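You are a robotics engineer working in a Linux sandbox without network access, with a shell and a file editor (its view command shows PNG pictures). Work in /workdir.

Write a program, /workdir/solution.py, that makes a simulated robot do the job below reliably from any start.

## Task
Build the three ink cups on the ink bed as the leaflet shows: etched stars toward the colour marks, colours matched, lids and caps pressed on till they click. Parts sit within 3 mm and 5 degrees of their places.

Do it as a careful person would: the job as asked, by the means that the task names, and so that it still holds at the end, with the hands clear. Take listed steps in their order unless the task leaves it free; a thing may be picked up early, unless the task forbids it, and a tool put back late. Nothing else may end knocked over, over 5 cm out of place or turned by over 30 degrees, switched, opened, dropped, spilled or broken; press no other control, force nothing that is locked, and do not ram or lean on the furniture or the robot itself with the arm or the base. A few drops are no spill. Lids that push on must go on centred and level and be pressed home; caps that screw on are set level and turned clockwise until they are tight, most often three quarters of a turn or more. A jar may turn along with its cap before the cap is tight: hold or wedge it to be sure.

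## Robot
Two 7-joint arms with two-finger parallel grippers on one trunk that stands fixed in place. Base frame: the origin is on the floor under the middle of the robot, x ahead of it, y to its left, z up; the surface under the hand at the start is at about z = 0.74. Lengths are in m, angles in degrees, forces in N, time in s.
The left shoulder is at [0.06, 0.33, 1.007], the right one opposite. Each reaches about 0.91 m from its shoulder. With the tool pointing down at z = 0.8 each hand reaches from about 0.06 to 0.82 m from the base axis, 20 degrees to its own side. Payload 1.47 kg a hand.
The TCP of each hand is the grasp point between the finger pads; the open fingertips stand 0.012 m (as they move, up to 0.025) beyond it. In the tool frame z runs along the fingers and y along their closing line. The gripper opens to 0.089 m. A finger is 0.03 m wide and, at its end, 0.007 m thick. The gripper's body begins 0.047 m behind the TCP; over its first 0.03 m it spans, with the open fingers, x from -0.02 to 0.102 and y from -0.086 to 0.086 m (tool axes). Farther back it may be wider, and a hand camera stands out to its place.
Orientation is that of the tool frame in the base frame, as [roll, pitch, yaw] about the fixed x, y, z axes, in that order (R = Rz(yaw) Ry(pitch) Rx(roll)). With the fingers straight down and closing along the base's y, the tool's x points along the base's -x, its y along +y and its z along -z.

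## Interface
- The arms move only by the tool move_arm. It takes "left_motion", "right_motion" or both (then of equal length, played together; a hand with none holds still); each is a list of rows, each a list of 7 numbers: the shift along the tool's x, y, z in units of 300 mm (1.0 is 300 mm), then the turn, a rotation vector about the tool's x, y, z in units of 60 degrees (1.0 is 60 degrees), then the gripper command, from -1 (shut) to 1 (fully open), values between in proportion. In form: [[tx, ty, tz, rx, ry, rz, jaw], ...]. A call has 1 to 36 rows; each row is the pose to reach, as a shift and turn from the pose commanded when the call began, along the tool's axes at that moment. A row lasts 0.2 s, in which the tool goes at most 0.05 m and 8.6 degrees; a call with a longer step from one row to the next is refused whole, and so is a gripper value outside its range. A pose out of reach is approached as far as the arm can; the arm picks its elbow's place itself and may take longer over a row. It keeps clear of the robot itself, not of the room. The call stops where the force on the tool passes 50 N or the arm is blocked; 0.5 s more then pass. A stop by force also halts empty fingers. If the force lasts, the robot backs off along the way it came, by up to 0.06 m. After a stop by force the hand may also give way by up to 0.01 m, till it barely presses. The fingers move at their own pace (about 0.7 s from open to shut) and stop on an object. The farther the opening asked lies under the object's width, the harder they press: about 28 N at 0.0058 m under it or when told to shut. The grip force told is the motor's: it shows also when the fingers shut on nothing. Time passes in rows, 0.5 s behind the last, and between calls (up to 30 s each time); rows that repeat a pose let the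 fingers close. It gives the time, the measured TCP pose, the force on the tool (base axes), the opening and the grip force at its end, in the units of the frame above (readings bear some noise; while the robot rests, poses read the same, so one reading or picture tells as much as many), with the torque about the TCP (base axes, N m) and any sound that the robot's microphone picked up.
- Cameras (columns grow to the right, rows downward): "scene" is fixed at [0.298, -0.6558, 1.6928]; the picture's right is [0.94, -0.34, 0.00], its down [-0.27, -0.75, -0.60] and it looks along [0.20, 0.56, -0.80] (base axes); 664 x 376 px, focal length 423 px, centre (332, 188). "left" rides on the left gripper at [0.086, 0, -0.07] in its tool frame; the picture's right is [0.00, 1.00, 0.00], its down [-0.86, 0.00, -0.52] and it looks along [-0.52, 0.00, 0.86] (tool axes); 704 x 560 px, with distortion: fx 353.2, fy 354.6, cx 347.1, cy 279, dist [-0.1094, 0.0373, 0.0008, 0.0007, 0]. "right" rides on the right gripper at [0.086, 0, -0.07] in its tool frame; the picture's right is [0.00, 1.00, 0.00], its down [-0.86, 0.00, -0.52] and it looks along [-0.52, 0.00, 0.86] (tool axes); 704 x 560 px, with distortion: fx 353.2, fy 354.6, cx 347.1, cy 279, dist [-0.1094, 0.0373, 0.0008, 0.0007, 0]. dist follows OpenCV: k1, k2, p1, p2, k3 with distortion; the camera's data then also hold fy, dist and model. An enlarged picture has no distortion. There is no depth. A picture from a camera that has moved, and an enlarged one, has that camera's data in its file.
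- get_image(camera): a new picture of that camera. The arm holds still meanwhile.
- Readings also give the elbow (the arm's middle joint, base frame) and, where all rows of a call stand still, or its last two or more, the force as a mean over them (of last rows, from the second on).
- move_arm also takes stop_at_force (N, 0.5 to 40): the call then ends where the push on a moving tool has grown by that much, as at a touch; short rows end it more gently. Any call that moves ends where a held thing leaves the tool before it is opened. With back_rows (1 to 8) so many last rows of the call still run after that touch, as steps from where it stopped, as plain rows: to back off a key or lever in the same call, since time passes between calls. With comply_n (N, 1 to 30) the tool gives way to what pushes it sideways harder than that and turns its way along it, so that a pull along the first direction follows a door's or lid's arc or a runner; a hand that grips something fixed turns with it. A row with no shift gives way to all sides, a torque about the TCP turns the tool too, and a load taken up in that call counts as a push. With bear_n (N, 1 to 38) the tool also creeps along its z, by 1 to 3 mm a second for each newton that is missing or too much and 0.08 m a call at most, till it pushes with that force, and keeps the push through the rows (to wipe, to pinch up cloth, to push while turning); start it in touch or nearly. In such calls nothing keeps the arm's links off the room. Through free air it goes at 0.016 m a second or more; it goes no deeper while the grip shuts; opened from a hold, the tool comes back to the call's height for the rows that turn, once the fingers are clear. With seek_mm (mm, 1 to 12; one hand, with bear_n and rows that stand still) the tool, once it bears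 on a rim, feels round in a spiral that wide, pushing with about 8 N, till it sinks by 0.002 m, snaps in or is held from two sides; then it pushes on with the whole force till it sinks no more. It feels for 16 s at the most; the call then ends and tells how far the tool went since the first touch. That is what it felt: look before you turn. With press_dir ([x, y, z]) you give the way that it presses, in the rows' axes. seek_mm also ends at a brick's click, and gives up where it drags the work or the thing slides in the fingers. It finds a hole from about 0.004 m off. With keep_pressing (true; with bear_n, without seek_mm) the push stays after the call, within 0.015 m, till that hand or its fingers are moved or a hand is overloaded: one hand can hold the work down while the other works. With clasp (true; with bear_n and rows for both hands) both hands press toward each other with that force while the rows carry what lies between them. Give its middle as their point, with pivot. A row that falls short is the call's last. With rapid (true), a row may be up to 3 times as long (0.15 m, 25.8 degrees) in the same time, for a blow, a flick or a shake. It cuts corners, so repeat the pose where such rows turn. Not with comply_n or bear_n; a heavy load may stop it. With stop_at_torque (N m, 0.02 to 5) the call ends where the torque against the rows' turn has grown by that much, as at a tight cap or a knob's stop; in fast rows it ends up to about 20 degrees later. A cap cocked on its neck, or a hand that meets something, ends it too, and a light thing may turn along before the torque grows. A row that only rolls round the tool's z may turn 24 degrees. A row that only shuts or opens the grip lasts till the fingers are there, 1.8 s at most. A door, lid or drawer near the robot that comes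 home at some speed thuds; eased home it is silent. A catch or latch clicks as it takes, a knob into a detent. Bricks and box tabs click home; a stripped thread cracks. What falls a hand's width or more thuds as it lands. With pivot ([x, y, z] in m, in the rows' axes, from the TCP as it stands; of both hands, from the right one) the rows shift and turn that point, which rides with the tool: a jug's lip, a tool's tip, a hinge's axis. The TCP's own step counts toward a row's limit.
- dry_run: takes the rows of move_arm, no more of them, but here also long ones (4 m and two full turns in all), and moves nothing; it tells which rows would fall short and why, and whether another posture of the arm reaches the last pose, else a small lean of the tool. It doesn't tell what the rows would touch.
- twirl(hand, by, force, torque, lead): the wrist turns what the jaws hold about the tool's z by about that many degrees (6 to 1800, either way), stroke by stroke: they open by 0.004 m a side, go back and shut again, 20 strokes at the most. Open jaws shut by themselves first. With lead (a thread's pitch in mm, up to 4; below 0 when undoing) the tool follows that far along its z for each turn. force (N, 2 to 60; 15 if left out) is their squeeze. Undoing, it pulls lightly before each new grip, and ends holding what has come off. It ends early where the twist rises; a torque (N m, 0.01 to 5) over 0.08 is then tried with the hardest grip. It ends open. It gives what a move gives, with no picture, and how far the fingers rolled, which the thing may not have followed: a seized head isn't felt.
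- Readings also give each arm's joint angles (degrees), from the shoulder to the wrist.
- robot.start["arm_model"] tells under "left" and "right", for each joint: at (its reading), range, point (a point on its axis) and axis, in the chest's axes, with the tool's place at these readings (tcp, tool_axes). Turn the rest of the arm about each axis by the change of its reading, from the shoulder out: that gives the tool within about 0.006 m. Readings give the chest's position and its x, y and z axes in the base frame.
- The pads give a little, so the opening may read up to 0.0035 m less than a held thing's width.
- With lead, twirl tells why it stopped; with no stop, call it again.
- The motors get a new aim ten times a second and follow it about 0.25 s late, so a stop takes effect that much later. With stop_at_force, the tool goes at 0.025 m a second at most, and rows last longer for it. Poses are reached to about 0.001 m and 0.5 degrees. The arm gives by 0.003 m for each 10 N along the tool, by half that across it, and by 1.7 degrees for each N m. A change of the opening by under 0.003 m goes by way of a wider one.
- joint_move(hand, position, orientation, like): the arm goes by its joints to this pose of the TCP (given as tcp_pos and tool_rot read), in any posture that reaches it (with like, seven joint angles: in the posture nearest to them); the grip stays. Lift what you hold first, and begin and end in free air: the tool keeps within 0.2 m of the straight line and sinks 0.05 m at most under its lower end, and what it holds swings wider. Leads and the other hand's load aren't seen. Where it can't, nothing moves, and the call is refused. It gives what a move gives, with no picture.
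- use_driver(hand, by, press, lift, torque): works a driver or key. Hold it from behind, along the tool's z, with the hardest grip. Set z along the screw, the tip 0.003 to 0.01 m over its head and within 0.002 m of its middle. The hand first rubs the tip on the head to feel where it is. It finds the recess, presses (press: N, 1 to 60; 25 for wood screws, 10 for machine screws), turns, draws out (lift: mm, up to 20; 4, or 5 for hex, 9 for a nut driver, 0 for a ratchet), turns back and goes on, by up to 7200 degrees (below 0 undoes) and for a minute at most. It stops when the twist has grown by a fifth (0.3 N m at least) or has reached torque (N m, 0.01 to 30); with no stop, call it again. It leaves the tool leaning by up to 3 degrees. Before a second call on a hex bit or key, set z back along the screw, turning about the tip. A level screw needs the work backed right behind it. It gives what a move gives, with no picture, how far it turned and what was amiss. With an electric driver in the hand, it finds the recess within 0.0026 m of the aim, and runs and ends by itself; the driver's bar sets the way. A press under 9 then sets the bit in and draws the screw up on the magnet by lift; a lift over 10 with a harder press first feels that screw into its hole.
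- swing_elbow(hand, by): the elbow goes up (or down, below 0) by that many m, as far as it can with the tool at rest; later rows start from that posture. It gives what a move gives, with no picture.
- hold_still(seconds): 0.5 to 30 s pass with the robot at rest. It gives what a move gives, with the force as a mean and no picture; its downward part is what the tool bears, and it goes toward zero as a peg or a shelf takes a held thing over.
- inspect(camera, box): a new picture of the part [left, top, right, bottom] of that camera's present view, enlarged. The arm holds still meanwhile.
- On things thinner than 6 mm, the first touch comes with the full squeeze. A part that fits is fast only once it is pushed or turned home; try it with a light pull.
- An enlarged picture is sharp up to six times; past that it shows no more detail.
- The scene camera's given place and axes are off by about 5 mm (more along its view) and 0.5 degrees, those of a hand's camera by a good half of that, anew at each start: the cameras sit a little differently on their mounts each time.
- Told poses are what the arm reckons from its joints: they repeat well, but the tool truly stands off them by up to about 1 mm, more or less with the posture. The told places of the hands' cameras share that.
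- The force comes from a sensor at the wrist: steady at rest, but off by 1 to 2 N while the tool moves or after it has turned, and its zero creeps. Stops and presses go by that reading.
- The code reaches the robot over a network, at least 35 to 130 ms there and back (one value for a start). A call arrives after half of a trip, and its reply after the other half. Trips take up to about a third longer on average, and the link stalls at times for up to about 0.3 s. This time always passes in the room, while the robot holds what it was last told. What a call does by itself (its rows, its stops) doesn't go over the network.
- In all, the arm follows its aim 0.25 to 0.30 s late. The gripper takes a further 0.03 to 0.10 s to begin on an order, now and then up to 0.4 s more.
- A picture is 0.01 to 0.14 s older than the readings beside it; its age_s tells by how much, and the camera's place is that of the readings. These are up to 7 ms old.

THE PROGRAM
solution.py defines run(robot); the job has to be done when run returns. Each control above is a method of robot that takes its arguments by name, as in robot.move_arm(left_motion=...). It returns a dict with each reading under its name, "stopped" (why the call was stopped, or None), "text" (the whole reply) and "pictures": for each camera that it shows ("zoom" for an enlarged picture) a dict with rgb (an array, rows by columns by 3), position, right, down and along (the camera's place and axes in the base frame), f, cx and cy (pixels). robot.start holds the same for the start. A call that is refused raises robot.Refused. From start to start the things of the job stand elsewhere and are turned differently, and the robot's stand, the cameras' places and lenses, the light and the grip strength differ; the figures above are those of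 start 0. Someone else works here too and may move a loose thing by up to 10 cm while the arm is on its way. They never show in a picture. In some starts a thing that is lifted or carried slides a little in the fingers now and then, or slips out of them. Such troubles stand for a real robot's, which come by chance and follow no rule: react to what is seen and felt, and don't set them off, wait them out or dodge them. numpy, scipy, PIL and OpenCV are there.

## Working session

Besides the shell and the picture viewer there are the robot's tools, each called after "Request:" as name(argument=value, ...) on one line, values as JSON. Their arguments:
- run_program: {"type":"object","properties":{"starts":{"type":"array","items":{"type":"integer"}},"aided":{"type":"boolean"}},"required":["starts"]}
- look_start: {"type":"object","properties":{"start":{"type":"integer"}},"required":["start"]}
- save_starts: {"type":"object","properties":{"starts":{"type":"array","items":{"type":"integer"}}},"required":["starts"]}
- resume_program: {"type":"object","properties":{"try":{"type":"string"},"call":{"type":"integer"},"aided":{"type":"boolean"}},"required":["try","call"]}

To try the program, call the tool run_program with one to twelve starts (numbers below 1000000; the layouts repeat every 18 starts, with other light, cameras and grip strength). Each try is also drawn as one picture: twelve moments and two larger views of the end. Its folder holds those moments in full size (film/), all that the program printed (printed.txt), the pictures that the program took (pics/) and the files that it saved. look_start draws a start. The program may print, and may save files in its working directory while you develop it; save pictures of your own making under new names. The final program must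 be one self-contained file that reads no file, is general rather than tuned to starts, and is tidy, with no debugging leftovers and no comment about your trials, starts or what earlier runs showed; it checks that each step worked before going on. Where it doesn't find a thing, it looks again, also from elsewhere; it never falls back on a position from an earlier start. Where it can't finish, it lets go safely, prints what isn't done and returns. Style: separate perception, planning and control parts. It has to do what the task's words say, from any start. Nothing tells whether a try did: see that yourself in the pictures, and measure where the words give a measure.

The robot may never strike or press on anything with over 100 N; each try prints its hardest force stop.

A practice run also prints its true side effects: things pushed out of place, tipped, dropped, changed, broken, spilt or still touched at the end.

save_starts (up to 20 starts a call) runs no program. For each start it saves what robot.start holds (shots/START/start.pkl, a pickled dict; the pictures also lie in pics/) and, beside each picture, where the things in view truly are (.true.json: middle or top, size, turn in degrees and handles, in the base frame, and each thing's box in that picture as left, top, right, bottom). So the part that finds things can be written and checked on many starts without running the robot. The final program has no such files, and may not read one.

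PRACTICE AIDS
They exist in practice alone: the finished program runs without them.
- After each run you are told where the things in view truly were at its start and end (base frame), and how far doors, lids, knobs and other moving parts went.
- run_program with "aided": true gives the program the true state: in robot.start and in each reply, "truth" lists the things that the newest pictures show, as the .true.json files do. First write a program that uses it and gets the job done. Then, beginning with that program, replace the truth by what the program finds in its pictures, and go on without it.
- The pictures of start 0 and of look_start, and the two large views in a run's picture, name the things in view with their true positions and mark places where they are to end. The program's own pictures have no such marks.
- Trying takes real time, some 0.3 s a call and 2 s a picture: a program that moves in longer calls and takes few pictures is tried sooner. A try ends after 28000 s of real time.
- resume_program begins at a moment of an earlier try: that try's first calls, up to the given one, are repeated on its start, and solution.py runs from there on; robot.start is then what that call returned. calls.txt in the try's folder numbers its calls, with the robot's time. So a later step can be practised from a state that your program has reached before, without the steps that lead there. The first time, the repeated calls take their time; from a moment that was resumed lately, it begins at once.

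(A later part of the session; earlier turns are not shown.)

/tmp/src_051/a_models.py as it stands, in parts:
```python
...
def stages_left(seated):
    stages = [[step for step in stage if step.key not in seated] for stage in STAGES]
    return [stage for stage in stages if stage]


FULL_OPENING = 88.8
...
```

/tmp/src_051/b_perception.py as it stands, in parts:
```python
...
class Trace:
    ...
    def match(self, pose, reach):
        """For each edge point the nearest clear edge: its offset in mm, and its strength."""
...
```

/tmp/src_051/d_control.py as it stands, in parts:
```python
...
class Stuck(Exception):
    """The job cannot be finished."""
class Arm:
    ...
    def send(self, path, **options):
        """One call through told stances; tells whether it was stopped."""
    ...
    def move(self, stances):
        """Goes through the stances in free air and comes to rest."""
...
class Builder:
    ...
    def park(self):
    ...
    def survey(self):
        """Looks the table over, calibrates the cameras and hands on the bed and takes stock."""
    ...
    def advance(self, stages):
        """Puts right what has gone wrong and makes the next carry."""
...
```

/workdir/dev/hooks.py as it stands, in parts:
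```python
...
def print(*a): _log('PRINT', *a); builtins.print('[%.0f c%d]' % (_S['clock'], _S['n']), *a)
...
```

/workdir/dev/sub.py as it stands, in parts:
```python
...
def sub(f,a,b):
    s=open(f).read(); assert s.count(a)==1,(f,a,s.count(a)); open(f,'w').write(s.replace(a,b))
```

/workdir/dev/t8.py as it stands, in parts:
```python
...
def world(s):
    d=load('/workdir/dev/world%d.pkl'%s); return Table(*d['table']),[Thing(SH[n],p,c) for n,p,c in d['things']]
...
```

Request:
resume_program(try="051_start166", call=1)

```text
start 166: the program ran to its end; ended at 55 s after 11 calls; force stops 0; side effects: none; picture: runs/055_start166/film.png
truly, at the start (base frame, m): etched plate middle [0.604, 0.379, 0.745], turned -84.0 degrees; etched plate middle [0.369, 0.308, 0.745], turned -79.0 degrees; etched plate middle [0.386, 0.15, 0.745], turned -66.0 degrees; cup frame middle [0.785, -0.166, 0.75], turned -86.0 degrees; doctor ring middle [0.594, 0.124, 0.746], turned 6.0 degrees; doctor ring middle [0.608, 0.261, 0.746], turned -150.0 degrees; doctor ring middle [0.842, 0.286, 0.746], turned -180.0 degrees; cup barrel middle [0.522, -0.053, 0.761], turned 174.0 degrees; cup barrel middle [0.829, 0.424, 0.761], turned 156.0 degrees; cup barrel middle [0.861, 0.155, 0.761], turned -149.0 degrees; magnet core middle [0.559, -0.227, 0.767], turned -8.0 degrees; magnet core middle [0.456, -0.342, 0.767], turned -10.0 degrees; magnet core middle [0.429, -0.557, 0.767], turned -112.0 degrees; cup lid middle [0.551, -0.393, 0.755], turned -86.0 degrees; cup lid middle [0.478, -0.138, 0.755], turned -91.0 degrees; cup lid middle [0.727, -0.471, 0.755], turned 166.0 degrees
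truly, at the end (base frame, m): etched plate middle [0.604, 0.379, 0.745], turned -84.0 degrees; etched plate middle [0.369, 0.308, 0.745], turned -79.0 degrees; etched plate middle [0.386, 0.15, 0.745], turned -66.0 degrees; cup frame middle [0.785, -0.166, 0.75], turned -86.0 degrees; doctor ring middle [0.594, 0.124, 0.746], turned 6.0 degrees; doctor ring middle [0.608, 0.261, 0.746], turned -150.0 degrees; doctor ring middle [0.842, 0.286, 0.746], turned -180.0 degrees; cup barrel middle [0.522, -0.053, 0.761], turned 174.0 degrees; cup barrel middle [0.829, 0.424, 0.761], turned 156.0 degrees; cup barrel middle [0.861, 0.155, 0.761], turned -149.0 degrees; magnet core middle [0.559, -0.227, 0.767], turned -8.0 degrees; magnet core middle [0.456, -0.342, 0.767], turned -10.0 degrees; magnet core middle [0.429, -0.557, 0.767], turned -112.0 degrees; cup lid middle [0.551, -0.393, 0.755], turned -86.0 degrees; cup lid middle [0.478, -0.138, 0.755], turned -91.0 degrees; cup lid middle [0.727, -0.471, 0.755], turned 166.0 degrees
fwd 7.0 None L [1.8, 2.7, -12.0] [-0.4, 0.04, -0.07] [0.3796, 0.4289, 1.005] [179.9, -9.8, 0.1] R [0.1, -0.2, 0.0]
fwd 9.0 None L [2.0, 2.4, -11.9] [-0.35, 0.06, -0.06] [0.4981, 0.4289, 1.0258] [179.9, -9.9, 0.1] R [-0.1, -0.4, 0.1]
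down 10.8 None L [1.9, 2.4, -12.1] [-0.33, 0.06, -0.06] [0.5083, 0.4294, 0.9666] [179.9, -9.8, 0.1] R [0.0, -0.1, 0.3]
turn 14.2 None L [1.0, 1.6, -9.2] [-0.22, -0.03, -0.03] [0.5082, 0.4292, 0.9671] [-170.0, -0.1, -90.1] R [-0.1, -0.2, 0.2]
tilt 16.2 None L [1.2, 2.5, -7.4] [-0.86, 0.04, -0.15] [0.5084, 0.4292, 0.9669] [-168.3, -29.4, -95.6] R [-0.1, -0.1, 0.2]
back 18.2 None L [1.1, 1.6, -8.8] [-0.22, -0.01, -0.04] [0.5082, 0.4288, 0.9668] [-169.9, 0.1, -90.1] R [0.0, -0.2, 0.1]
turn 21.6 None L [1.9, 2.5, -12.0] [-0.35, 0.05, -0.06] [0.5079, 0.4288, 0.9668] [-179.8, -9.9, -0.2] R [0.0, -0.5, -0.1]
right 23.4 None L [1.9, 2.6, -12.3] [-0.37, 0.05, -0.07] [0.508, 0.4288, 0.9668] [-179.8, -9.9, -0.2] R [0.4, 0.1, 0.2]
wait 53.9 None L [2.0, 2.7, -12.0] [-0.37, 0.06, -0.07] [0.5079, 0.4288, 0.9668] [-179.8, -9.9, -0.2] R [-0.3, 0.1, -0.1]
['stopped', 'text', 'taken']
bear 55.1 None L [2.1, 2.9, -11.9] [-0.4, 0.08, -0.07] [0.5117, 0.4292, 0.9492] [-179.8, -9.9, -0.2] R [-0.3, 0.0, 0.2]
```

View /tmp/a.png

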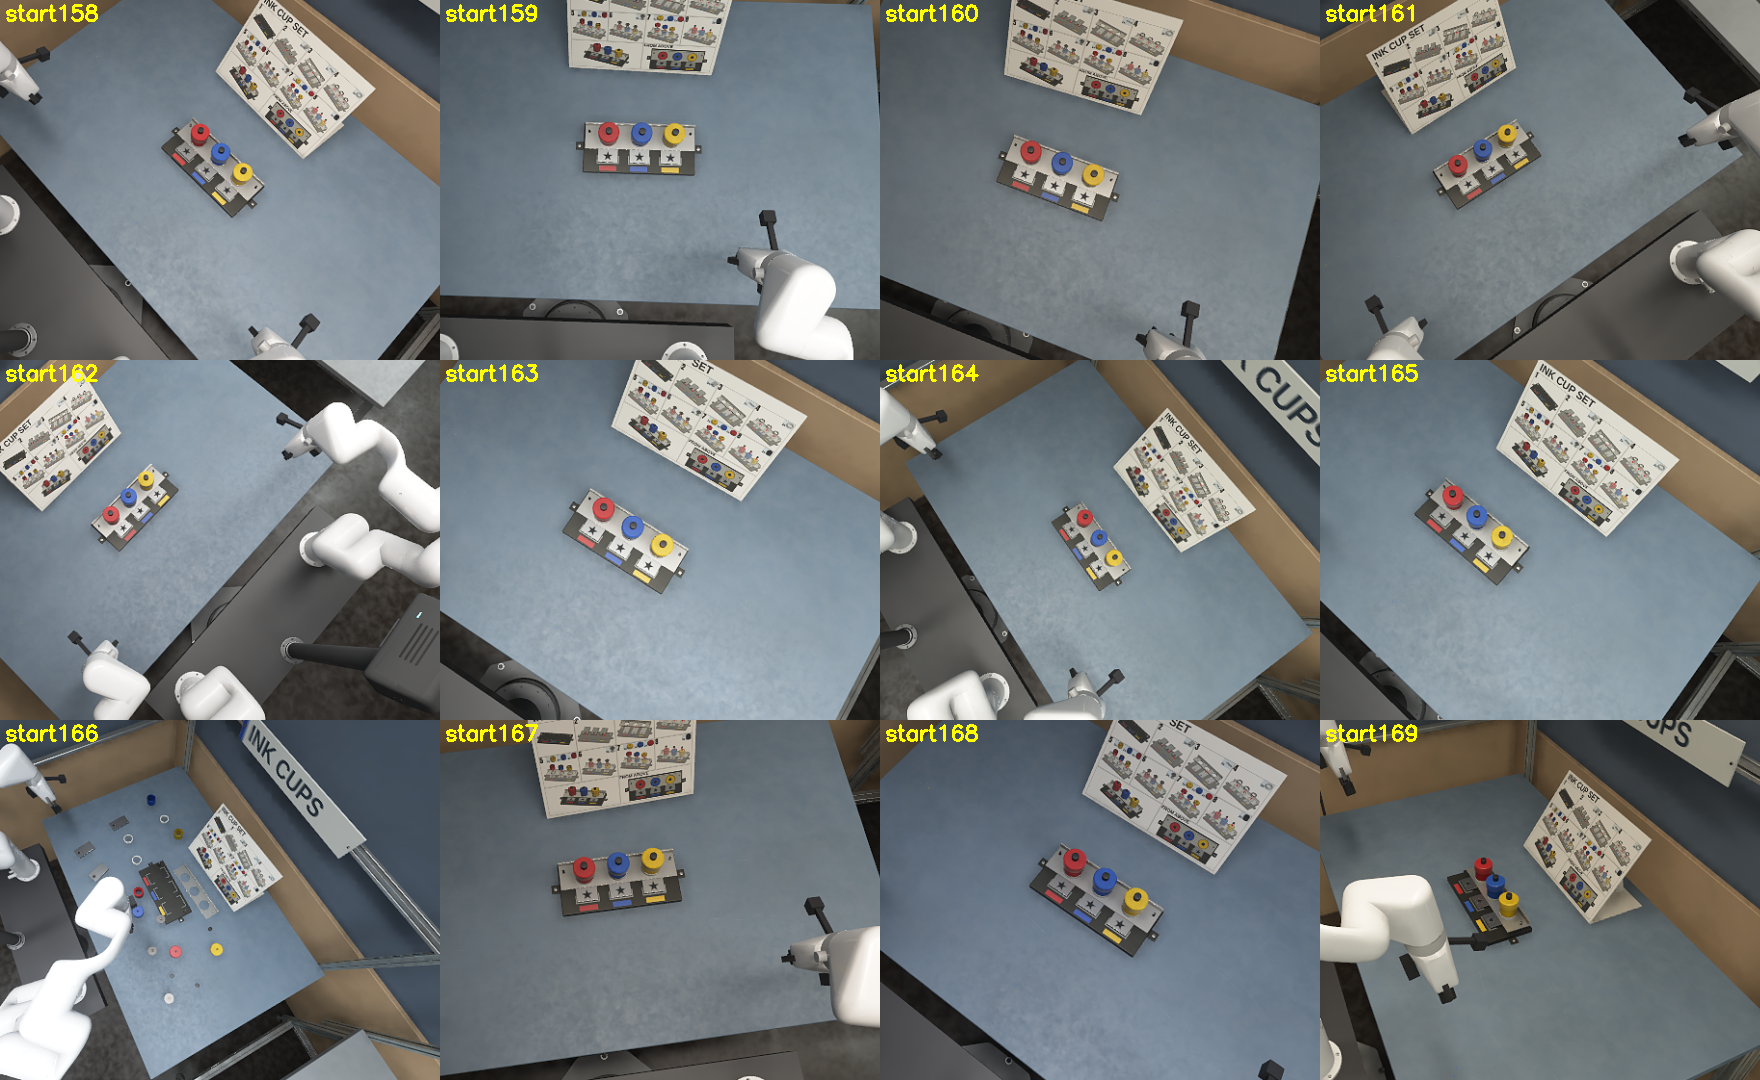

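```bash
cd /workdir; python3 - <<'EOF'
import glob,re,numpy as np
R={}
for f in sorted(glob.glob('runs/*/log.txt')):
    s=f.split('/')[1].split('start')[1]
    for l in open(f).readlines()[:6]:
        m=re.match(r'\s*[\d.]+\s+\d+s c([12]) ([lr]) .*F \[([^\]]*)\]',l)
        if m: R[s,m.group(2)]=np.array(m.group(3).split(),float)
v=sorted((round(float(np.linalg.norm(F)),1),k) for k,F in R.items())
print(len(v),[x[0] for x in v][::8],v[-8:])
EOF
cat > solution.py <<'EOF'
import numpy as np
def run(robot):
    def show(tag, r):
        print(tag, r['clock'], r['stopped'], r['left_contact_force'], r['left_tcp_pos'])
    def go(tag, row, n, **k):
        rows = [list(np.r_[np.array(row) * (i + 1) / n, -1.0]) for i in range(n)]
        show(tag, robot.move_arm(left_motion=rows, **k))
    go('up', [0, 0, 0, 0, -10 / 60, 0], 5)
    go('over', [0.35, -0.3, 0, 0, 0, 0], 5)
    go('down', [0, 0, 0.68, 0, 0, 0], 6)
    go('feel', [0, 0, 0.15, 0, 0, 0], 15, stop_at_force=4)
    for f in (1, 5, 12):
        go('bear%d' % f, [0] * 6, 8, bear_n=f)
    go('up', [0, 0, -0.2, 0, 0, 0], 6)
EOF
```

```text
0 [] []
```

Request:
resume_program(try="051_start166", call=1)

```text
start 166: the program ran to its end; ended at 22 s after 8 calls; force stops 0; side effects: none; picture: runs/056_start166/film.png
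truly, at the start (base frame, m): etched plate middle [0.604, 0.379, 0.745], turned -84.0 degrees; etched plate middle [0.369, 0.308, 0.745], turned -79.0 degrees; etched plate middle [0.386, 0.15, 0.745], turned -66.0 degrees; cup frame middle [0.785, -0.166, 0.75], turned -86.0 degrees; doctor ring middle [0.594, 0.124, 0.746], turned 6.0 degrees; doctor ring middle [0.608, 0.261, 0.746], turned -150.0 degrees; doctor ring middle [0.842, 0.286, 0.746], turned -180.0 degrees; cup barrel middle [0.522, -0.053, 0.761], turned 174.0 degrees; cup barrel middle [0.829, 0.424, 0.761], turned 156.0 degrees; cup barrel middle [0.861, 0.155, 0.761], turned -149.0 degrees; magnet core middle [0.559, -0.227, 0.767], turned -8.0 degrees; magnet core middle [0.456, -0.342, 0.767], turned -10.0 degrees; magnet core middle [0.429, -0.557, 0.767], turned -112.0 degrees; cup lid middle [0.551, -0.393, 0.755], turned -86.0 degrees; cup lid middle [0.478, -0.138, 0.755], turned -91.0 degrees; cup lid middle [0.727, -0.471, 0.755], turned 166.0 degrees
truly, at the end (base frame, m): etched plate middle [0.604, 0.379, 0.745], turned -84.0 degrees; etched plate middle [0.369, 0.308, 0.745], turned -79.0 degrees; etched plate middle [0.386, 0.15, 0.745], turned -66.0 degrees; cup frame middle [0.785, -0.166, 0.75], turned -86.0 degrees; doctor ring middle [0.594, 0.124, 0.746], turned 6.0 degrees; doctor ring middle [0.608, 0.261, 0.746], turned -150.0 degrees; doctor ring middle [0.842, 0.286, 0.746], turned -180.0 degrees; cup barrel middle [0.522, -0.053, 0.761], turned 174.0 degrees; cup barrel middle [0.829, 0.424, 0.761], turned 156.0 degrees; cup barrel middle [0.861, 0.155, 0.761], turned -149.0 degrees; magnet core middle [0.559, -0.227, 0.767], turned -8.0 degrees; magnet core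 middle [0.456, -0.342, 0.767], turned -10.0 degrees; magnet core middle [0.429, -0.557, 0.767], turned -112.0 degrees; cup lid middle [0.551, -0.393, 0.755], turned -86.0 degrees; cup lid middle [0.478, -0.138, 0.755], turned -91.0 degrees; cup lid middle [0.727, -0.471, 0.755], turned 166.0 degrees
up 7.0 None [2.1, 2.5, -11.7] [0.3501, 0.429, 0.9993]
over 8.8 None [2.2, 2.6, -11.8] [0.4553, 0.5196, 1.0]
down 10.6 None [2.1, 2.3, -11.9] [0.4546, 0.5194, 0.7959]
feel 13.6 stopped in row 13 (left hand): the force on the tool changed by as much as was asked; the commanded pose now lies on the row's line, as far along as the tool got [0.0, 0.2, 0.2] [0.4554, 0.5192, 0.7645]
bear1 15.8 None [0.1, -0.1, 0.3] [0.4556, 0.5191, 0.7644]
bear5 18.0 None [-1.9, -1.0, 4.9] [0.4557, 0.5192, 0.7644]
bear12 20.2 None [-4.8, -2.2, 11.7] [0.4557, 0.5192, 0.7643]
up 22.0 None [0.0, 0.3, -0.3] [0.4555, 0.5189, 0.8184]
```

```bash
cd /workdir; ls; wc -l src/*.py; diff -r src /tmp/src_051 && echo same; cat dev/build.sh
```

```text
dev
pics
runs
shots
solution.py
src
start0
   484 src/a_models.py
   768 src/b_perception.py
   619 src/c_planning.py
   545 src/d_control.py
  2416 total
same
#!/bin/bash
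cd /workdir; cat src/[a-y]_*.py > solution.py
for f in "$@"; do cat dev/$f.py >> solution.py; done
python3 -c "import ast;ast.parse(open('solution.py').read())" && python3 -m pyflakes solution.py 2>/dev/null | head; wc -l solution.py
```

```bash
cd /workdir; cat src/d_control.py
```

```text
# ============================================================================
# Control
# ============================================================================

class Trouble(Exception):
    """Something went wrong that another try may mend."""


class Cramped(Trouble):
    """The arm's joints kept it from a stance."""


class Stuck(Exception):
    """The job cannot be finished."""


class Arm:
    """One arm with its hand and camera. It takes true stances and speaks to the robot in told ones."""

    def __init__(self, robot, hand):
        start = robot.start
        self.robot, self.hand, self.side = robot, hand, 1 if hand == 'left' else -1
        shoulder = start['chest position'] + np.dot(start['arm_model'][hand]['point'][0], start['chest axes'])
        self.reach = Reach(1000 * shoulder)
        wrist_turn = self.side * start[f'{hand}_joint angles'][6]
        self.aim = np.r_[0, 0, 0, self.reach.heading(1000 * np.array(start[f'{hand}_tcp_pos'])) + wrist_turn, 0, 0]
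        self.note(start)
        self.aim = self.told            # the told stance that the robot was last sent to
        self.is_cramped = False         # whether its joints have kept it from a stance
        self.opening = FULL_OPENING     # what the fingers were last told
        self.load = None                # what they hold, with its pose in the tool's frame
        self.least_width = 0.0          # below which they have lost it
        self.dropped = None             # what has slipped out of them, with its pose where that was
        self.eye = Eye(inverse(tool_pose(self.told)) @ camera_pose(start['pictures'][hand]))

    def note(self, reply):
        axes = Rotation.from_euler('xyz', reply[f'{self.hand}_tool_rot'], degrees=True).as_matrix()
        self.told = stance_of(pose_of(1000 * np.array(reply[f'{self.hand}_tcp_pos']), axes), self.aim[3])
        self.width, self.joints = 1000 * reply[f'{self.hand}_grip_width'], reply[f'{self.hand}_joint angles']
        self.force = np.linalg.norm(reply[f'{self.hand}_contact_force'])

    def error(self, stance):
        return np.r_[self.eye.offset + attitude(*stance[3:]) @ self.eye.shift, 0, 0, 0]

    @property
    def stance(self):
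        return self.told + self.error(self.told)

    @property
    def pose(self):
        return tool_pose(self.stance)

    @property
    def held(self):
        """What the hand holds, with its pose in the base frame."""
        return replace(self.load, pose=self.pose @ self.load.pose)

    @property
    def is_wound_up(self):
        """Whether the arm is far from a plain posture, in which alone its told poses have been calibrated."""
        return self.is_cramped or abs(self.joints[2]) > 95 or abs(self.joints[4]) > 120 or self.joints[5] < 5

    def send(self, path, **options):
        """One call through told stances; tells whether it was stopped."""
        start, jaw = self.aim, float(np.clip(2 * self.opening / FULL_OPENING - 1, -1, 1))
        rows = [[*(twist_of(inverse(tool_pose(start)) @ tool_pose(stance)) / np.repeat((300, 60), 3)).tolist(), jaw]
                for stance in path]
        reply = self.robot.move_arm(**{f'{self.hand}_motion': rows}, **options)
        self.aim = path[-1]
        self.note(reply)
        if reply['stopped'] or 'bear_n' in options:
            self.aim = self.told
        if self.load is not None:
            self.load.clicked |= any(sound in str(reply.get('heard')) for sound in ('snap', 'click'))
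            if self.width < self.least_width or 'left the tool' in reply['text']:
                path = np.array([start, *path])
                earlier = path[max(np.abs(path - self.told).sum(1).argmin() - 2, 0)]
                self.dropped = replace(self.load, pose=tool_pose(earlier + self.error(earlier)) @ self.load.pose)
                self.load = None
                raise Trouble(f'the {self.dropped} slipped out of the fingers')
        return bool(reply['stopped'])

    def move(self, stances):
        """Goes through the stances in free air and comes to rest."""
        goals = [stance - self.error(stance) for stance in stances]
        for _ in range(3):
            path = between([self.aim] + goals, 48, 8.4)[1:] + goals[-1:]
            for first in range(0, len(path), 36):
                if self.send(path[first:first + 36]) or self.force > 12:
                    self.aim = self.told
                    raise Trouble('the hand was stopped on its way')
            miss, goals = self.told - self.aim, goals[-1:]
            if np.abs(miss).max() < 3:
                self.aim = self.aim + miss * np.repeat((0.5, 0.3), 3)
                return
            self.aim = self.told
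            if np.abs(miss).max() > 25:
                break
        self.is_cramped = True
        raise Cramped('the hand fell short of its goal')

    def swing(self, stance):
        """Goes by its joints to a high stance, in a plain posture; tells whether it could."""
        goal, heading = stance - self.error(stance), self.reach.heading(stance)
        plain = [-self.side * heading, 0, 0, 120, 0, 60, self.side * wrapped(stance[3] - heading)]
        orientation = Rotation.from_matrix(attitude(*goal[3:])).as_euler('xyz', degrees=True)
        try:
            reply = self.robot.joint_move(hand=self.hand, position=(goal[:3] / 1000).tolist(),
                                          orientation=orientation.tolist(), like=[float(angle) for angle in plain])
        except self.robot.Refused:
            return False
        self.aim, self.is_cramped = goal, False
        self.note(reply)
        if reply['stopped']:
            self.aim = self.told
        return not reply['stopped']

    def feel(self, stance, force=4.0):
        """Goes slowly to a stance, or till it touches something; tells whether it did."""
        start, goal = self.aim, stance - self.error(stance)
        touched = self.send(between([start, goal], 3, 2)[1:37] or [goal], stop_at_force=force)
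        if touched:
            way = (goal - start)[:3]
            self.aim = start + (goal - start) * ((self.told - start)[:3] @ way) / (way @ way)
        return touched

    def press(self, force, path, **options):
        self.send(path, bear_n=force, press_dir=(-UP @ attitude(*self.aim[3:])).tolist(), **options)

    def bear(self, force, seek=None):
        """Presses down; with seek it feels round, so many mm wide, for a place to sink into."""
        self.press(force, [self.aim] * (3 if seek else 8), **({'seek_mm': seek} if seek else {}))

    def wipe(self, force, way):
        """Presses down and goes a level way so."""
        self.bear(force)
        self.press(force, between([self.aim, shifted(self.aim, way)], 3, 2)[1:], stop_at_force=2 * force)

    def grip(self, opening):
        self.opening = opening
        self.send([self.aim])

    def release(self, opening):
        """Lets the load go; gives it with its pose in the base frame."""
        thing, self.load = self.held, None
        self.grip(opening)
        return thing

    def picture(self):
        return self.robot.get_image(camera=self.hand)['pictures'][self.hand]

    def look(self):
        sight = Sight(self.picture(), self.eye, self.width)
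        self.told = stance_of(sight.told_tool, self.aim[3])
        return sight


class Builder:
    """Does the job step by step and checks each step."""
    ROUND = ((420, 420), (420, 130), (600, 130), (780, 130), (780, 420), (600, 420))
    TRIES = 20                  # carries that may go by without a step done

    def __init__(self, robot):
        self.arms = {hand: Arm(robot, hand) for hand in ('left', 'right')}
        self.world = self.planner = None
        self.working = None     # the arm that is not parked
        self.carry = None       # the carry that was begun last
        self.botched = set()    # steps whose part felt as if it were home and was not

    # Moving about

    def go(self, arm, stance, opening=None):
        """Takes the working arm to a stance by a clear route."""
        widest = arm.width if arm.load else max(arm.width, opening or 0)
        if opening is not None and arm.load is None and self.planner.spare_room(arm.hand, arm.stance, widest) < 0:
            self.go(arm, self.planner.lookout(arm.hand, arm.stance, arm.width))
        route = self.planner.route(arm.hand, arm.stance, stance, widest, arm.load)
        if route is None:
            raise Trouble('there is no clear route')
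        arm.opening = arm.opening if opening is None else opening
        arm.move(route)

    def travel(self, arm, stance, opening):
        """Takes an empty hand to a stance, in a plain posture and with the other one parked."""
        if self.working is not arm or arm.is_wound_up:
            self.park()
            self.working = arm
            arm.swing(self.planner.entry(arm.hand, stance))
        self.go(arm, stance, opening)

    def park(self):
        arm = self.working
        if arm is not None:
            try:
                self.go(arm, np.r_[arm.reach.parking[:3], arm.stance[3:]] if arm.is_cramped else arm.reach.parking)
            except Cramped:
                if arm.stance[2] < Planner.HIGH:
                    raise
            if arm.is_wound_up and not arm.swing(arm.reach.parking):
                arm.move([arm.reach.parking])
        self.working = None

    def ease(self):
        """Gives room to the joints of a working arm that they have stopped."""
        arm = self.working
        if arm is not None and arm.is_cramped:
            with suppress(Cramped):
                self.go(arm, self.planner.first_clear(arm.hand, arm.reach.eased(arm.stance), arm.width, arm.load))

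    def view(self, place, distance, turn, lean):
        """A picture of a place, taken by the hand that is better placed for it."""
        arm = min((arm for arm in self.arms.values() if not arm.eye.is_blind),
                  key=lambda arm: arm.reach.distance(place) - 120 * (arm is self.working))
        self.travel(arm, self.planner.outlook(arm.hand, place, distance, turn, lean), FULL_OPENING)
        return arm.look()

    def borrowed_look(self, arm, thing):
        """For a hand whose camera is blind, a picture of a thing that the other hand takes; else None."""
        return self.view(thing.middle, 220, 0, 10) if arm.eye.is_blind else None

    # Finding things

    @staticmethod
    def tour(arm, stances):
        """Pictures from high stances, for as long as nothing is known of the table."""
        pictures = []
        for stance in map(arm.reach.drawn_in, [*stances, arm.reach.parking]):
            if not arm.swing(stance):
                arm.move([arm.reach.drawn_in(stance) for stance in between([arm.stance, stance], 48, 8.4)])
            if len(pictures) < len(stances):
                pictures.append(arm.picture())
        return pictures

    def touch_bed(self, arm):
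        """Sets the shut fingertips on the floor of the bed's nearest pocket."""
        place, leans = carried(self.world.bed.pose, (0, arm.side * PITCH, 0)), np.arange(0, 51, 10)
        poses = np.array([pinch(place, 0, arm.reach.heading(place), lean) for lean in leans])
        stance = arm.reach.stance(poses[np.argmin(arm.reach.cost(poses) + (leans / 25) ** 2)])
        if not self.planner.can_stand(arm.hand, shifted(stance, UP), 0):
            return []
        self.travel(arm, shifted(stance, 20 * UP), 0.0)
        arm.feel(shifted(stance, -5 * UP), 3.0)
        arm.bear(3)
        if np.abs(arm.stance - stance).max() > 4:
            return []
        point = np.array([-FINGER_HALF_WIDTH if stance[4] > 5 else 0, 0, fingertip(0)])
        return [Touch(arm.eye, tool_pose(arm.told), point)]

    def survey(self):
        """Looks the table over, calibrates the cameras and hands on the bed and takes stock."""
        def overhead(x, y):
            return viewpoint(np.array([x, y, TABLE_HEIGHT]), 0, 31, 320)

        def sights_from(arm, stances):
            return [Sight(picture, arm.eye, FULL_OPENING) for picture in self.tour(arm, stances)]

        arms, sights, angled = self.arms.values(), [], []
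        for arm in arms:
            arm.move([arm.reach.parking])
        for arm in arms:
            pictures = self.tour(arm, [overhead(x, arm.side * y) for x, y in self.ROUND])
            arm.eye.adjust(pictures)
            sights += [Sight(picture, arm.eye, FULL_OPENING) for picture in pictures]
        bed = find_bed(sights)
        if bed is None:
            for arm in arms:
                sights += sights_from(arm, [viewpoint(np.array([x, 0, TABLE_HEIGHT]), 0, 25, 400) for x in (500, 700)])
            bed = find_bed(sights)
        if bed is None:
            raise Stuck('the ink bed was not found')
        for arm in arms:
            end, wing = carried(bed.pose, (0, arm.side * 50, 0)), bed.pose[1, 3] + arm.side * 450
            stances = [overhead(x, wing) for x in (450, 720) if arm.side * wing > 500]
            stances += [viewpoint(end, arm.side * turn, lean, 240) for turn, lean in ((60, 8), (-20, 8), (-100, 15))]
            views = sights_from(arm, stances)
            sights, angled = sights + views[:-3], angled + views[-3:]
        self.map_out(bed, sights, angled, [])
        if self.planner.blind:
            sights += self.look_everywhere()
            self.map_out(bed, sights, angled, [])
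        self.map_out(bed, sights, angled, [touch for arm in arms for touch in self.touch_bed(arm)])
        if self.world.wanting() or set(self.world.marks) != set(HUES):
            self.look_everywhere()

    def map_out(self, bed, sights, angled, touches):
        calibrate(bed, sights + angled, touches)
        self.world = World(bed, sights)
        blind = [hand for hand, arm in self.arms.items() if arm.eye.is_blind]
        self.planner = Planner({hand: arm.reach for hand, arm in self.arms.items()}, self.world, blind)

    def look_everywhere(self):
        """Looks the whole table over again, from other places than at first; gives the pictures."""
        world, sights = self.world, []
        for side in (1, -1):
            for x, y in ((450, 500), (650, 500), (850, 400), (850, 130), (650, 170), (450, 170)):
                sights.append(self.view(np.array([x, world.bed.pose[1, 3] + side * y, world.table.z]), 340, 0, 25))
        world.review(sights)
        if not world.lost():
            world.restock(sights)
        world.marks = [new or old for new, old in zip(mark_colours(world.bed, sights), world.marks)]
        return sights

    def search_near(self, thing, turns, distance, bar=CLEAR):
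        """Searches round the place where a thing was lost, for it and for others that are lost near there."""
        sights = [self.view(thing.middle, distance, turn, 10) for turn in turns]
        self.world.review(sights)
        for lost in self.world.lost():
            if gap(lost.pose, thing.pose) < 120:
                self.world.find(lost, sights, lost.middle + grid(2 * Hunt.TILE, 2 * Hunt.TILE), bar)

    def search(self, thing):
        """Searches for a lost thing: close by, from other sides, all over the table, and last for faint signs of it."""
        last_pose = thing.pose
        for turns, distance in (((0, 80, -80), 250), ((130, 40, -40, -130), 210)):
            if thing.lost:
                self.search_near(thing, turns, distance)
        if thing.lost:
            places = grid(900, 2 * Hunt.TILE) + self.world.bed.middle
            self.world.find(thing, self.look_everywhere(), places[self.world.table.margin(places) > -Hunt.TILE])
            if not thing.lost:
                thing.lost = True
                self.search_near(thing, (0, 80, -80), 250, FAINT)
        if thing.lost:
            thing.pose = last_pose
            self.search_near(thing, (100, 20, -60), 200, FAINT)
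        if thing.lost:
            raise Stuck(f'the {thing} was not found again')

    # Handling parts

    def come_over(self, arm, thing, stance, opening):
        """Takes a hand over a stance at a thing and looks; gives the stance for where the thing is seen."""
        pose, planned = tool_pose(stance), thing.pose
        sight = self.borrowed_look(arm, thing)
        self.travel(arm, self.planner.lookout(arm.hand, np.r_[stance[:4], max(stance[4], -15), 0], opening), opening)
        sight = sight or arm.look()
        self.world.review([sight])
        seen = self.world.sighting(thing, [sight])
        if seen is None or not bears_out(seen, thing):
            thing.lost = True
            self.planner.failed.append((arm.hand, pose))
            raise Trouble(f'the {thing} is not where it was')
        thing.pose, thing.lost = seen.pose, False
        if thing.shape is CAP and thing.fallen and self.world.is_reversed(thing, sight):
            thing.pose = thing.reversed()
            raise Trouble('the cap stands the other way up')
        stance = stance_of(thing.pose @ inverse(planned) @ pose, stance[3])
        if self.world.lost() or not self.planner.can_stand(arm.hand, stance, opening, thing):
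            raise Trouble(f'things have moved round the {thing}')
        return stance

    def draw_nearer(self, pull):
        """Slides a plate along the table; it is then searched for like a lost one."""
        arm, plate = self.arms[pull.hand], pull.thing
        press = self.come_over(arm, plate, pull.press, 0.0)
        self.go(arm, shifted(press, 10 * UP))
        plate.lost = True
        if arm.feel(shifted(press, -4 * UP), 3.0):
            arm.wipe(10, pull.way)
            plate.pose = pose_of(pull.way) @ plate.pose
        arm.move([shifted(arm.stance, 35 * UP)])

    def take(self, carry):
        """Picks a thing up; gives the arm that holds it."""
        arm, thing, grip = self.arms[carry.hand], carry.thing, carry.grip
        pick = self.come_over(arm, thing, arm.reach.stance(carry.pick), grip.opening)
        self.planner.failed.append((arm.hand, carry.pick))      # till it has worked
        self.go(arm, approach_to(pick, thing, grip))
        arm.feel(shifted(pick, -grip.sink * UP))
        if arm.stance[2] - pick[2] > 3:
            thing.lost = True
            raise Trouble(f'the fingers met something over the {thing}')
        arm.grip(0.0)
        if not grip.is_shut_on_it(arm.width):
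            thing.lost = True
            arm.grip(grip.opening)
            raise Trouble(f'the fingers did not shut on the {thing}')
        self.planner.failed.pop()
        slid = (inverse(arm.pose) @ tool_pose(pick))[:3, 3] * [1, 0, 1]
        arm.load = replace(thing, pose=pose_of(slid) @ inverse(grip.hold), clicked=False)
        arm.least_width = 0.6 * min(grip.width, GRIP_WIDTHS[thing.shape])
        self.world.things.remove(thing)
        return arm

    def look_with_load(self, arm, stance):
        """Carries the load to a stance and measures how it is held; gives the picture."""
        self.go(arm, stance)
        sight = arm.look()
        arm.load.pose = inverse(arm.pose) @ held_pose(arm.held, sight)
        return sight

    def set_down(self, arm, carry):
        """Sets the load down on the table."""
        put, table = arm.reach.stance(carry.put), self.world.table
        self.look_with_load(arm, self.planner.first_clear(arm.hand, put, arm.width, arm.load))
        put = stance_to_hold(arm.load, carry.goal.pose, put)
        if not self.planner.can_stand(arm.hand, shifted(put, 3 * UP), carry.grip.opening):
            raise Trouble(f'the {arm.load} sits badly in the fingers')
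        self.go(arm, shifted(put, 12 * UP))
        arm.feel(shifted(put, -4 * UP))
        thing = arm.release(carry.grip.opening)
        thing.pose, thing.lost = thing.at_rest(table.z), self.world.is_astray(thing)
        self.world.things.append(thing)

    def insert(self, arm, step, put, leeway):
        """Lowers the load into its seat and presses it home; tells whether it got there."""
        def height():
            return (arm.held.pose - tool_pose(put) @ arm.load.pose)[2, 3]

        def is_home():
            return arm.load.clicked if step.shape in CLICKING else step.is_felt_home(touch, height(), leeway)

        self.go(arm, shifted(put, (step.lead + 10) * UP))
        if not arm.feel(shifted(put, (step.catch + 2.5) * UP)):
            arm.feel(shifted(put, (put - arm.stance)[:3] * [1, 1, 0] - 3 * UP))
        touch = height()
        if touch > step.catch + 3.5:
            return False
        for force, seek in ((5, None), (7, 3), (7, 4)):
            if not is_home() or step in self.botched and seek != 4:
                arm.bear(force, seek)
        if step.shape in CLICKING:
            for force in (12, 18, 25)[:3 if step.shape is LID else 2]:
                if not is_home() and height() < step.catch - 1.5 + leeway:
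                    arm.bear(force)
        if is_home() and height() > 1.3:
            arm.bear(5)
        return is_home()

    def centre(self, arm, lid):
        """Eases a finished cup, which the hand holds by its cap, back to the middle of its play."""
        goal = arm.stance
        for _ in range(4):
            drift = self.world.drift(lid, arm.look(), arm.held)
            goal = shifted(goal, -0.8 * drift)
            if np.linalg.norm(drift) < 1.1 or arm.feel(goal):
                break

    def fit(self, arm, carry):
        """Fits the load into its seat, lets go and looks at how it sits there."""
        step, put, opening = carry.step, arm.reach.stance(carry.put), carry.grip.opening
        for leeway in (0, 0.4, 0.8, 1.2):
            sight = self.look_with_load(arm, self.planner.lookout(arm.hand, put, arm.width, arm.load))
            seat = self.world.seat_shown(step, sight, arm.held)
            put = stance_to_hold(arm.load, seat, put)
            if not self.planner.can_stand(arm.hand, put, opening):
                raise Trouble(f'the {arm.load} sits badly in the fingers')
            if self.insert(arm, step, put, leeway):
                break
        else:
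            self.planner.failed.append((arm.hand, carry.put))
            raise Trouble(f'the {arm.load} did not go home')
        if step.shape is CAP:
            self.centre(arm, self.world.seated[step.base_key])
        seat = self.world.seat_of(step)
        thing = replace(arm.release(opening), pose=seat, lost=True)
        self.world.things.append(thing)
        self.go(arm, self.planner.lookout(arm.hand, arm.stance, opening))
        sights = [self.borrowed_look(arm, thing) or arm.look()]
        seen = self.world.sighting(thing, sights, 9.0, 3.0)
        if seen is not None and settle(seen, sights, self.world.others(thing)) and seen.score > CLEAR:
            if step.is_done_by(seen, seat, 2.0):
                return self.world.add_to_work(thing, step)
        self.botched.add(step)
        raise Trouble(f'the {thing} does not look seated')

    def empty_hand(self):
        """Sets down what a hand still holds after some trouble, and notes what it has dropped."""
        self.ease()
        arm = self.working
        if arm is not None and arm.load is not None:
            hold = inverse(arm.load.pose)
            carry = self.planner.way_out(arm.hand, arm.held, replace(self.carry.grip, hold=hold))
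            if carry is None:
                raise Stuck(f'there is no room to set the {arm.load} down')
            self.set_down(arm, carry)
        if arm is not None and arm.dropped is not None:
            self.world.things.append(replace(arm.dropped, lost=True))
            arm.dropped = None

    def advance(self, stages):
        """Puts right what has gone wrong and makes the next carry."""
        world = self.world
        self.empty_hand()
        while world.lost():
            self.search(world.lost()[0])
        for step in stages[0]:
            for part in world.parts_for(step):
                if step.is_done_by(part, world.seat_of(step), 1.0):
                    return world.add_to_work(part, step)
        if not all(map(world.parts_for, stages[0])):
            self.look_everywhere()
            if not world.lost() and not all(map(world.parts_for, stages[0])):
                raise Stuck(f'a {stages[0][0].shape.name} is missing')
            return
        self.carry = self.planner.next_carry(stages)
        if self.carry is None:
            pull = self.planner.next_pull()
            if pull is None:
                raise Stuck(f'no hand can bring {self.planner.next_step(stages[0])}')
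            return self.draw_nearer(pull)
        finish = self.set_down if self.carry.step is None else self.fit
        finish(self.take(self.carry), self.carry)

    def build(self):
        self.survey()
        while stages_left(self.world.seated):
            done = len(self.world.seated)
            for _ in range(self.TRIES):
                try:
                    self.advance(stages_left(self.world.seated))
                except Trouble as trouble:
                    print(f'Trying again: {trouble}.')
                if len(self.world.seated) > done:
                    break
            else:
                raise Stuck('too many tries have failed')

    def withdraw(self):
        """Leaves both hands empty and clear of the work."""
        arm = self.working
        for _ in range(3):
            try:
                self.empty_hand()
                return self.park()
            except (Trouble, Stuck):
                if arm.load is not None:
                    arm.feel(shifted(arm.stance, -100 * UP))
                    self.world.things.append(arm.release(min(arm.width + PLAY, FULL_OPENING)))

    def undone(self):
        return [str(step) for stage in stages_left(self.world.seated if self.world else ()) for step in stage]


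def run(robot):
    builder = Builder(robot)
    for task in builder.build, builder.withdraw:
        try:
            task()
        except (Stuck, Trouble, robot.Refused) as reason:
            print(f'Stopped: {reason}.')
    undone = builder.undone()
    print('Not done: ' + ', '.join(undone) + '.' if undone else 'All three ink cups are built.')
```

```bash
cd /workdir/dev; cat > /tmp/e1.py <<'EOF'
from sub import *
sub(D, """            for first in range(0, len(path), 36):
                if self.send(path[first:first + 36]) or self.force > 12:
""", """            for first in range(0, len(path), 36):
                limit = self.force + 12
                if self.send(path[first:first + 36]) or self.force > limit:
""")
sub(D, """        arms, sights, angled = self.arms.values(), [], []
        for arm in arms:
            arm.move([arm.reach.parking])
""", """        arms, sights, angled = self.arms.values(), [], []
        self.park()
        for arm in arms:
            arm.opening = FULL_OPENING
            arm.move([arm.reach.parking])
""")
sub(D, """    def build(self):
        self.survey()
        while stages_left(self.world.seated):
            done = len(self.world.seated)
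            for _ in range(self.TRIES):
                try:
                    self.advance(stages_left(self.world.seated))
                except Trouble as trouble:
                    print(f'Trying again: {trouble}.')
                if len(self.world.seated) > done:
""", """    @staticmethod
    def attempt(action, *arguments):
        \"\"\"Tells whether an action ran its course without trouble.\"\"\"
        try:
            action(*arguments)
        except Trouble as trouble:
            print(f'Trying again: {trouble}.')
            return False
        return True

    def build(self):
        if not any(self.attempt(self.survey) for _ in range(3)):
            raise Stuck('the table could not be looked over')
        while stages_left(self.world.seated):
            done = len(self.world.seated)
            for _ in range(self.TRIES):
                self.attempt(self.advance, stages_left(self.world.seated))
                if len(self.world.seated) > done:
""")
EOF
PYTHONPATH=. python3 /tmp/e1.py; cd ..; dev/build.sh; awk 'length>120' src/*.py; diff runs/051_start158/solution.py solution.py; grep -n "class Eye" -A75 src/b_perception.py
```

```text
2427 solution.py
1962c1962,1963
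<                 if self.send(path[first:first + 36]) or self.force > 12:
---
>                 limit = self.force + 12
>                 if self.send(path[first:first + 36]) or self.force > limit:
2130a2132
>         self.park()
2131a2134
>             arm.opening = FULL_OPENING
2377a2381,2390
>     @staticmethod
>     def attempt(action, *arguments):
>         """Tells whether an action ran its course without trouble."""
>         try:
>             action(*arguments)
>         except Trouble as trouble:
>             print(f'Trying again: {trouble}.')
>             return False
>         return True
> 
2379c2392,2393
<         self.survey()
---
>         if not any(self.attempt(self.survey) for _ in range(3)):
>             raise Stuck('the table could not be looked over')
2383,2386c2397
<                 try:
<                     self.advance(stages_left(self.world.seated))
<                 except Trouble as trouble:
<                     print(f'Trying again: {trouble}.')
---
>                 self.attempt(self.advance, stages_left(self.world.seated))
44:class Eye:
45-    """What is known about one hand's camera."""
46-
47-    def __init__(self, mount):
48-        self.told_mount = mount         # its pose in the tool's frame, as the robot tells it
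49-        self.mount = mount              # and as it was found to be
50-        self.offset = np.zeros(3)       # how far the hand stands off its told places, in the base frame
51-        self.shift = np.zeros(3)        # and further in its own frame
52-        self.swivel = np.eye(4)         # how it is turned against them
53-        self.tint = np.zeros(2)         # the chroma that the table has in it
54-        self.brightness = 100.0         # and the table's brightness
55-
56-    @property
57-    def is_blind(self):
58-        """Whether its pictures are too dark or too bright to go by."""
59-        return not 25 < self.brightness < 210
60-
61-    def adjust(self, pictures):
62-        """Finds its place on the hand and its colour cast from pictures of the table, taken with open fingers."""
63-        steady = Sight(dict(pictures[0], rgb=np.median([picture['rgb'] for picture in pictures], 0)), self)
64-        fingers = Thing(FINGERTIPS, steady.tool)
65-        traces = [Trace(steady, fingers)]
66-        right, down, along = steady.camera[:3, :3].T
67-        slide(fingers, traces, np.vstack([grid(7, 0.55, right, down) + along * depth for depth in range(-14, 15)]))
68-        refine(fingers, traces, steady.tool, (3, 3, 3, 0.001, 0.001, 0.001), (0.6, 0.4, 0.3))
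69-        if fingers.score > 0.5:
70-            self.mount = inverse(fingers.pose) @ steady.camera
71-        table = np.median(steady.image[steady.clear > 0], 0)
72-        self.tint, self.brightness = chroma_of(table), table.mean()
73-
74-
75-class Sight:
76-    """One picture of a hand's camera, freed of distortion and, at a given opening, of the fingers."""
77-
78-    def __init__(self, picture, eye, opening=None):
79-        self.eye, self.told_tool = eye, camera_pose(picture) @ inverse(eye.told_mount)
80-        self.f, self.centre = float(picture['f']), np.array([picture['cx'], picture['cy']]) - 0.5
81-        image = np.asarray(picture['rgb'], np.float32)
82-        self.clear = np.full(image.shape[:2], not eye.is_blind, np.uint8)
83-        if picture.get('dist') is not None:
84-            margin = 24
85-            maps = undistortion((self.f, picture['fy'], *self.centre, *picture['dist']), image.shape[:2], margin)
86-            image = cv2.remap(image, *maps, cv2.INTER_CUBIC)
87-            self.clear = cv2.remap(self.clear, *maps, cv2.INTER_NEAREST)
88-            self.centre = self.centre + margin
89-        self.image = cv2.GaussianBlur(np.maximum(image, 0), (0, 0), 0.7)
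90-        for piece in [] if opening is None else finger_pieces(opening) + [PALM.corners()]:
91-            cv2.fillConvexPoly(self.clear, self.hull(carried(self.tool, piece)), 0)
92-        self.clear = cv2.erode(self.clear, np.ones((9, 9), np.uint8), borderValue=0)
93-        self.field = edge_field(self.image) * self.clear[..., None]
94-
95-    @property
96-    def tool(self):
97-        return pose_of(self.eye.offset) @ self.told_tool @ pose_of(self.eye.shift)
98-
99-    @property
100-    def camera(self):
101-        return self.tool @ self.eye.swivel @ self.eye.mount
102-
103-    def project(self, points):
104-        """The points' pixels, and how many mm a pixel spans at each."""
105-        local = carried(inverse(self.camera), points)
106-        depth = np.maximum(local[..., 2:], 1.0)
107-        return self.centre + self.f * local[..., :2] / depth, depth[..., 0] / self.f
108-
109-    def hull(self, points):
110-        return cv2.convexHull(np.clip(self.project(points)[0], -2e4, 2e4).astype(np.int32))
111-
112-    def shows(self, points):
113-        """Which points lie in the picture and are not hidden by the hand."""
114-        return sampled(self.clear, self.project(points)[0][None], cv2.INTER_NEAREST)[0] > 0
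115-
116-    def is_open_to(self, points, others):
117-        """Which points none of these things hides from the camera."""
118-        seen = np.ones(len(points), bool)
119-        rays = self.camera[:3, 3] - points
```

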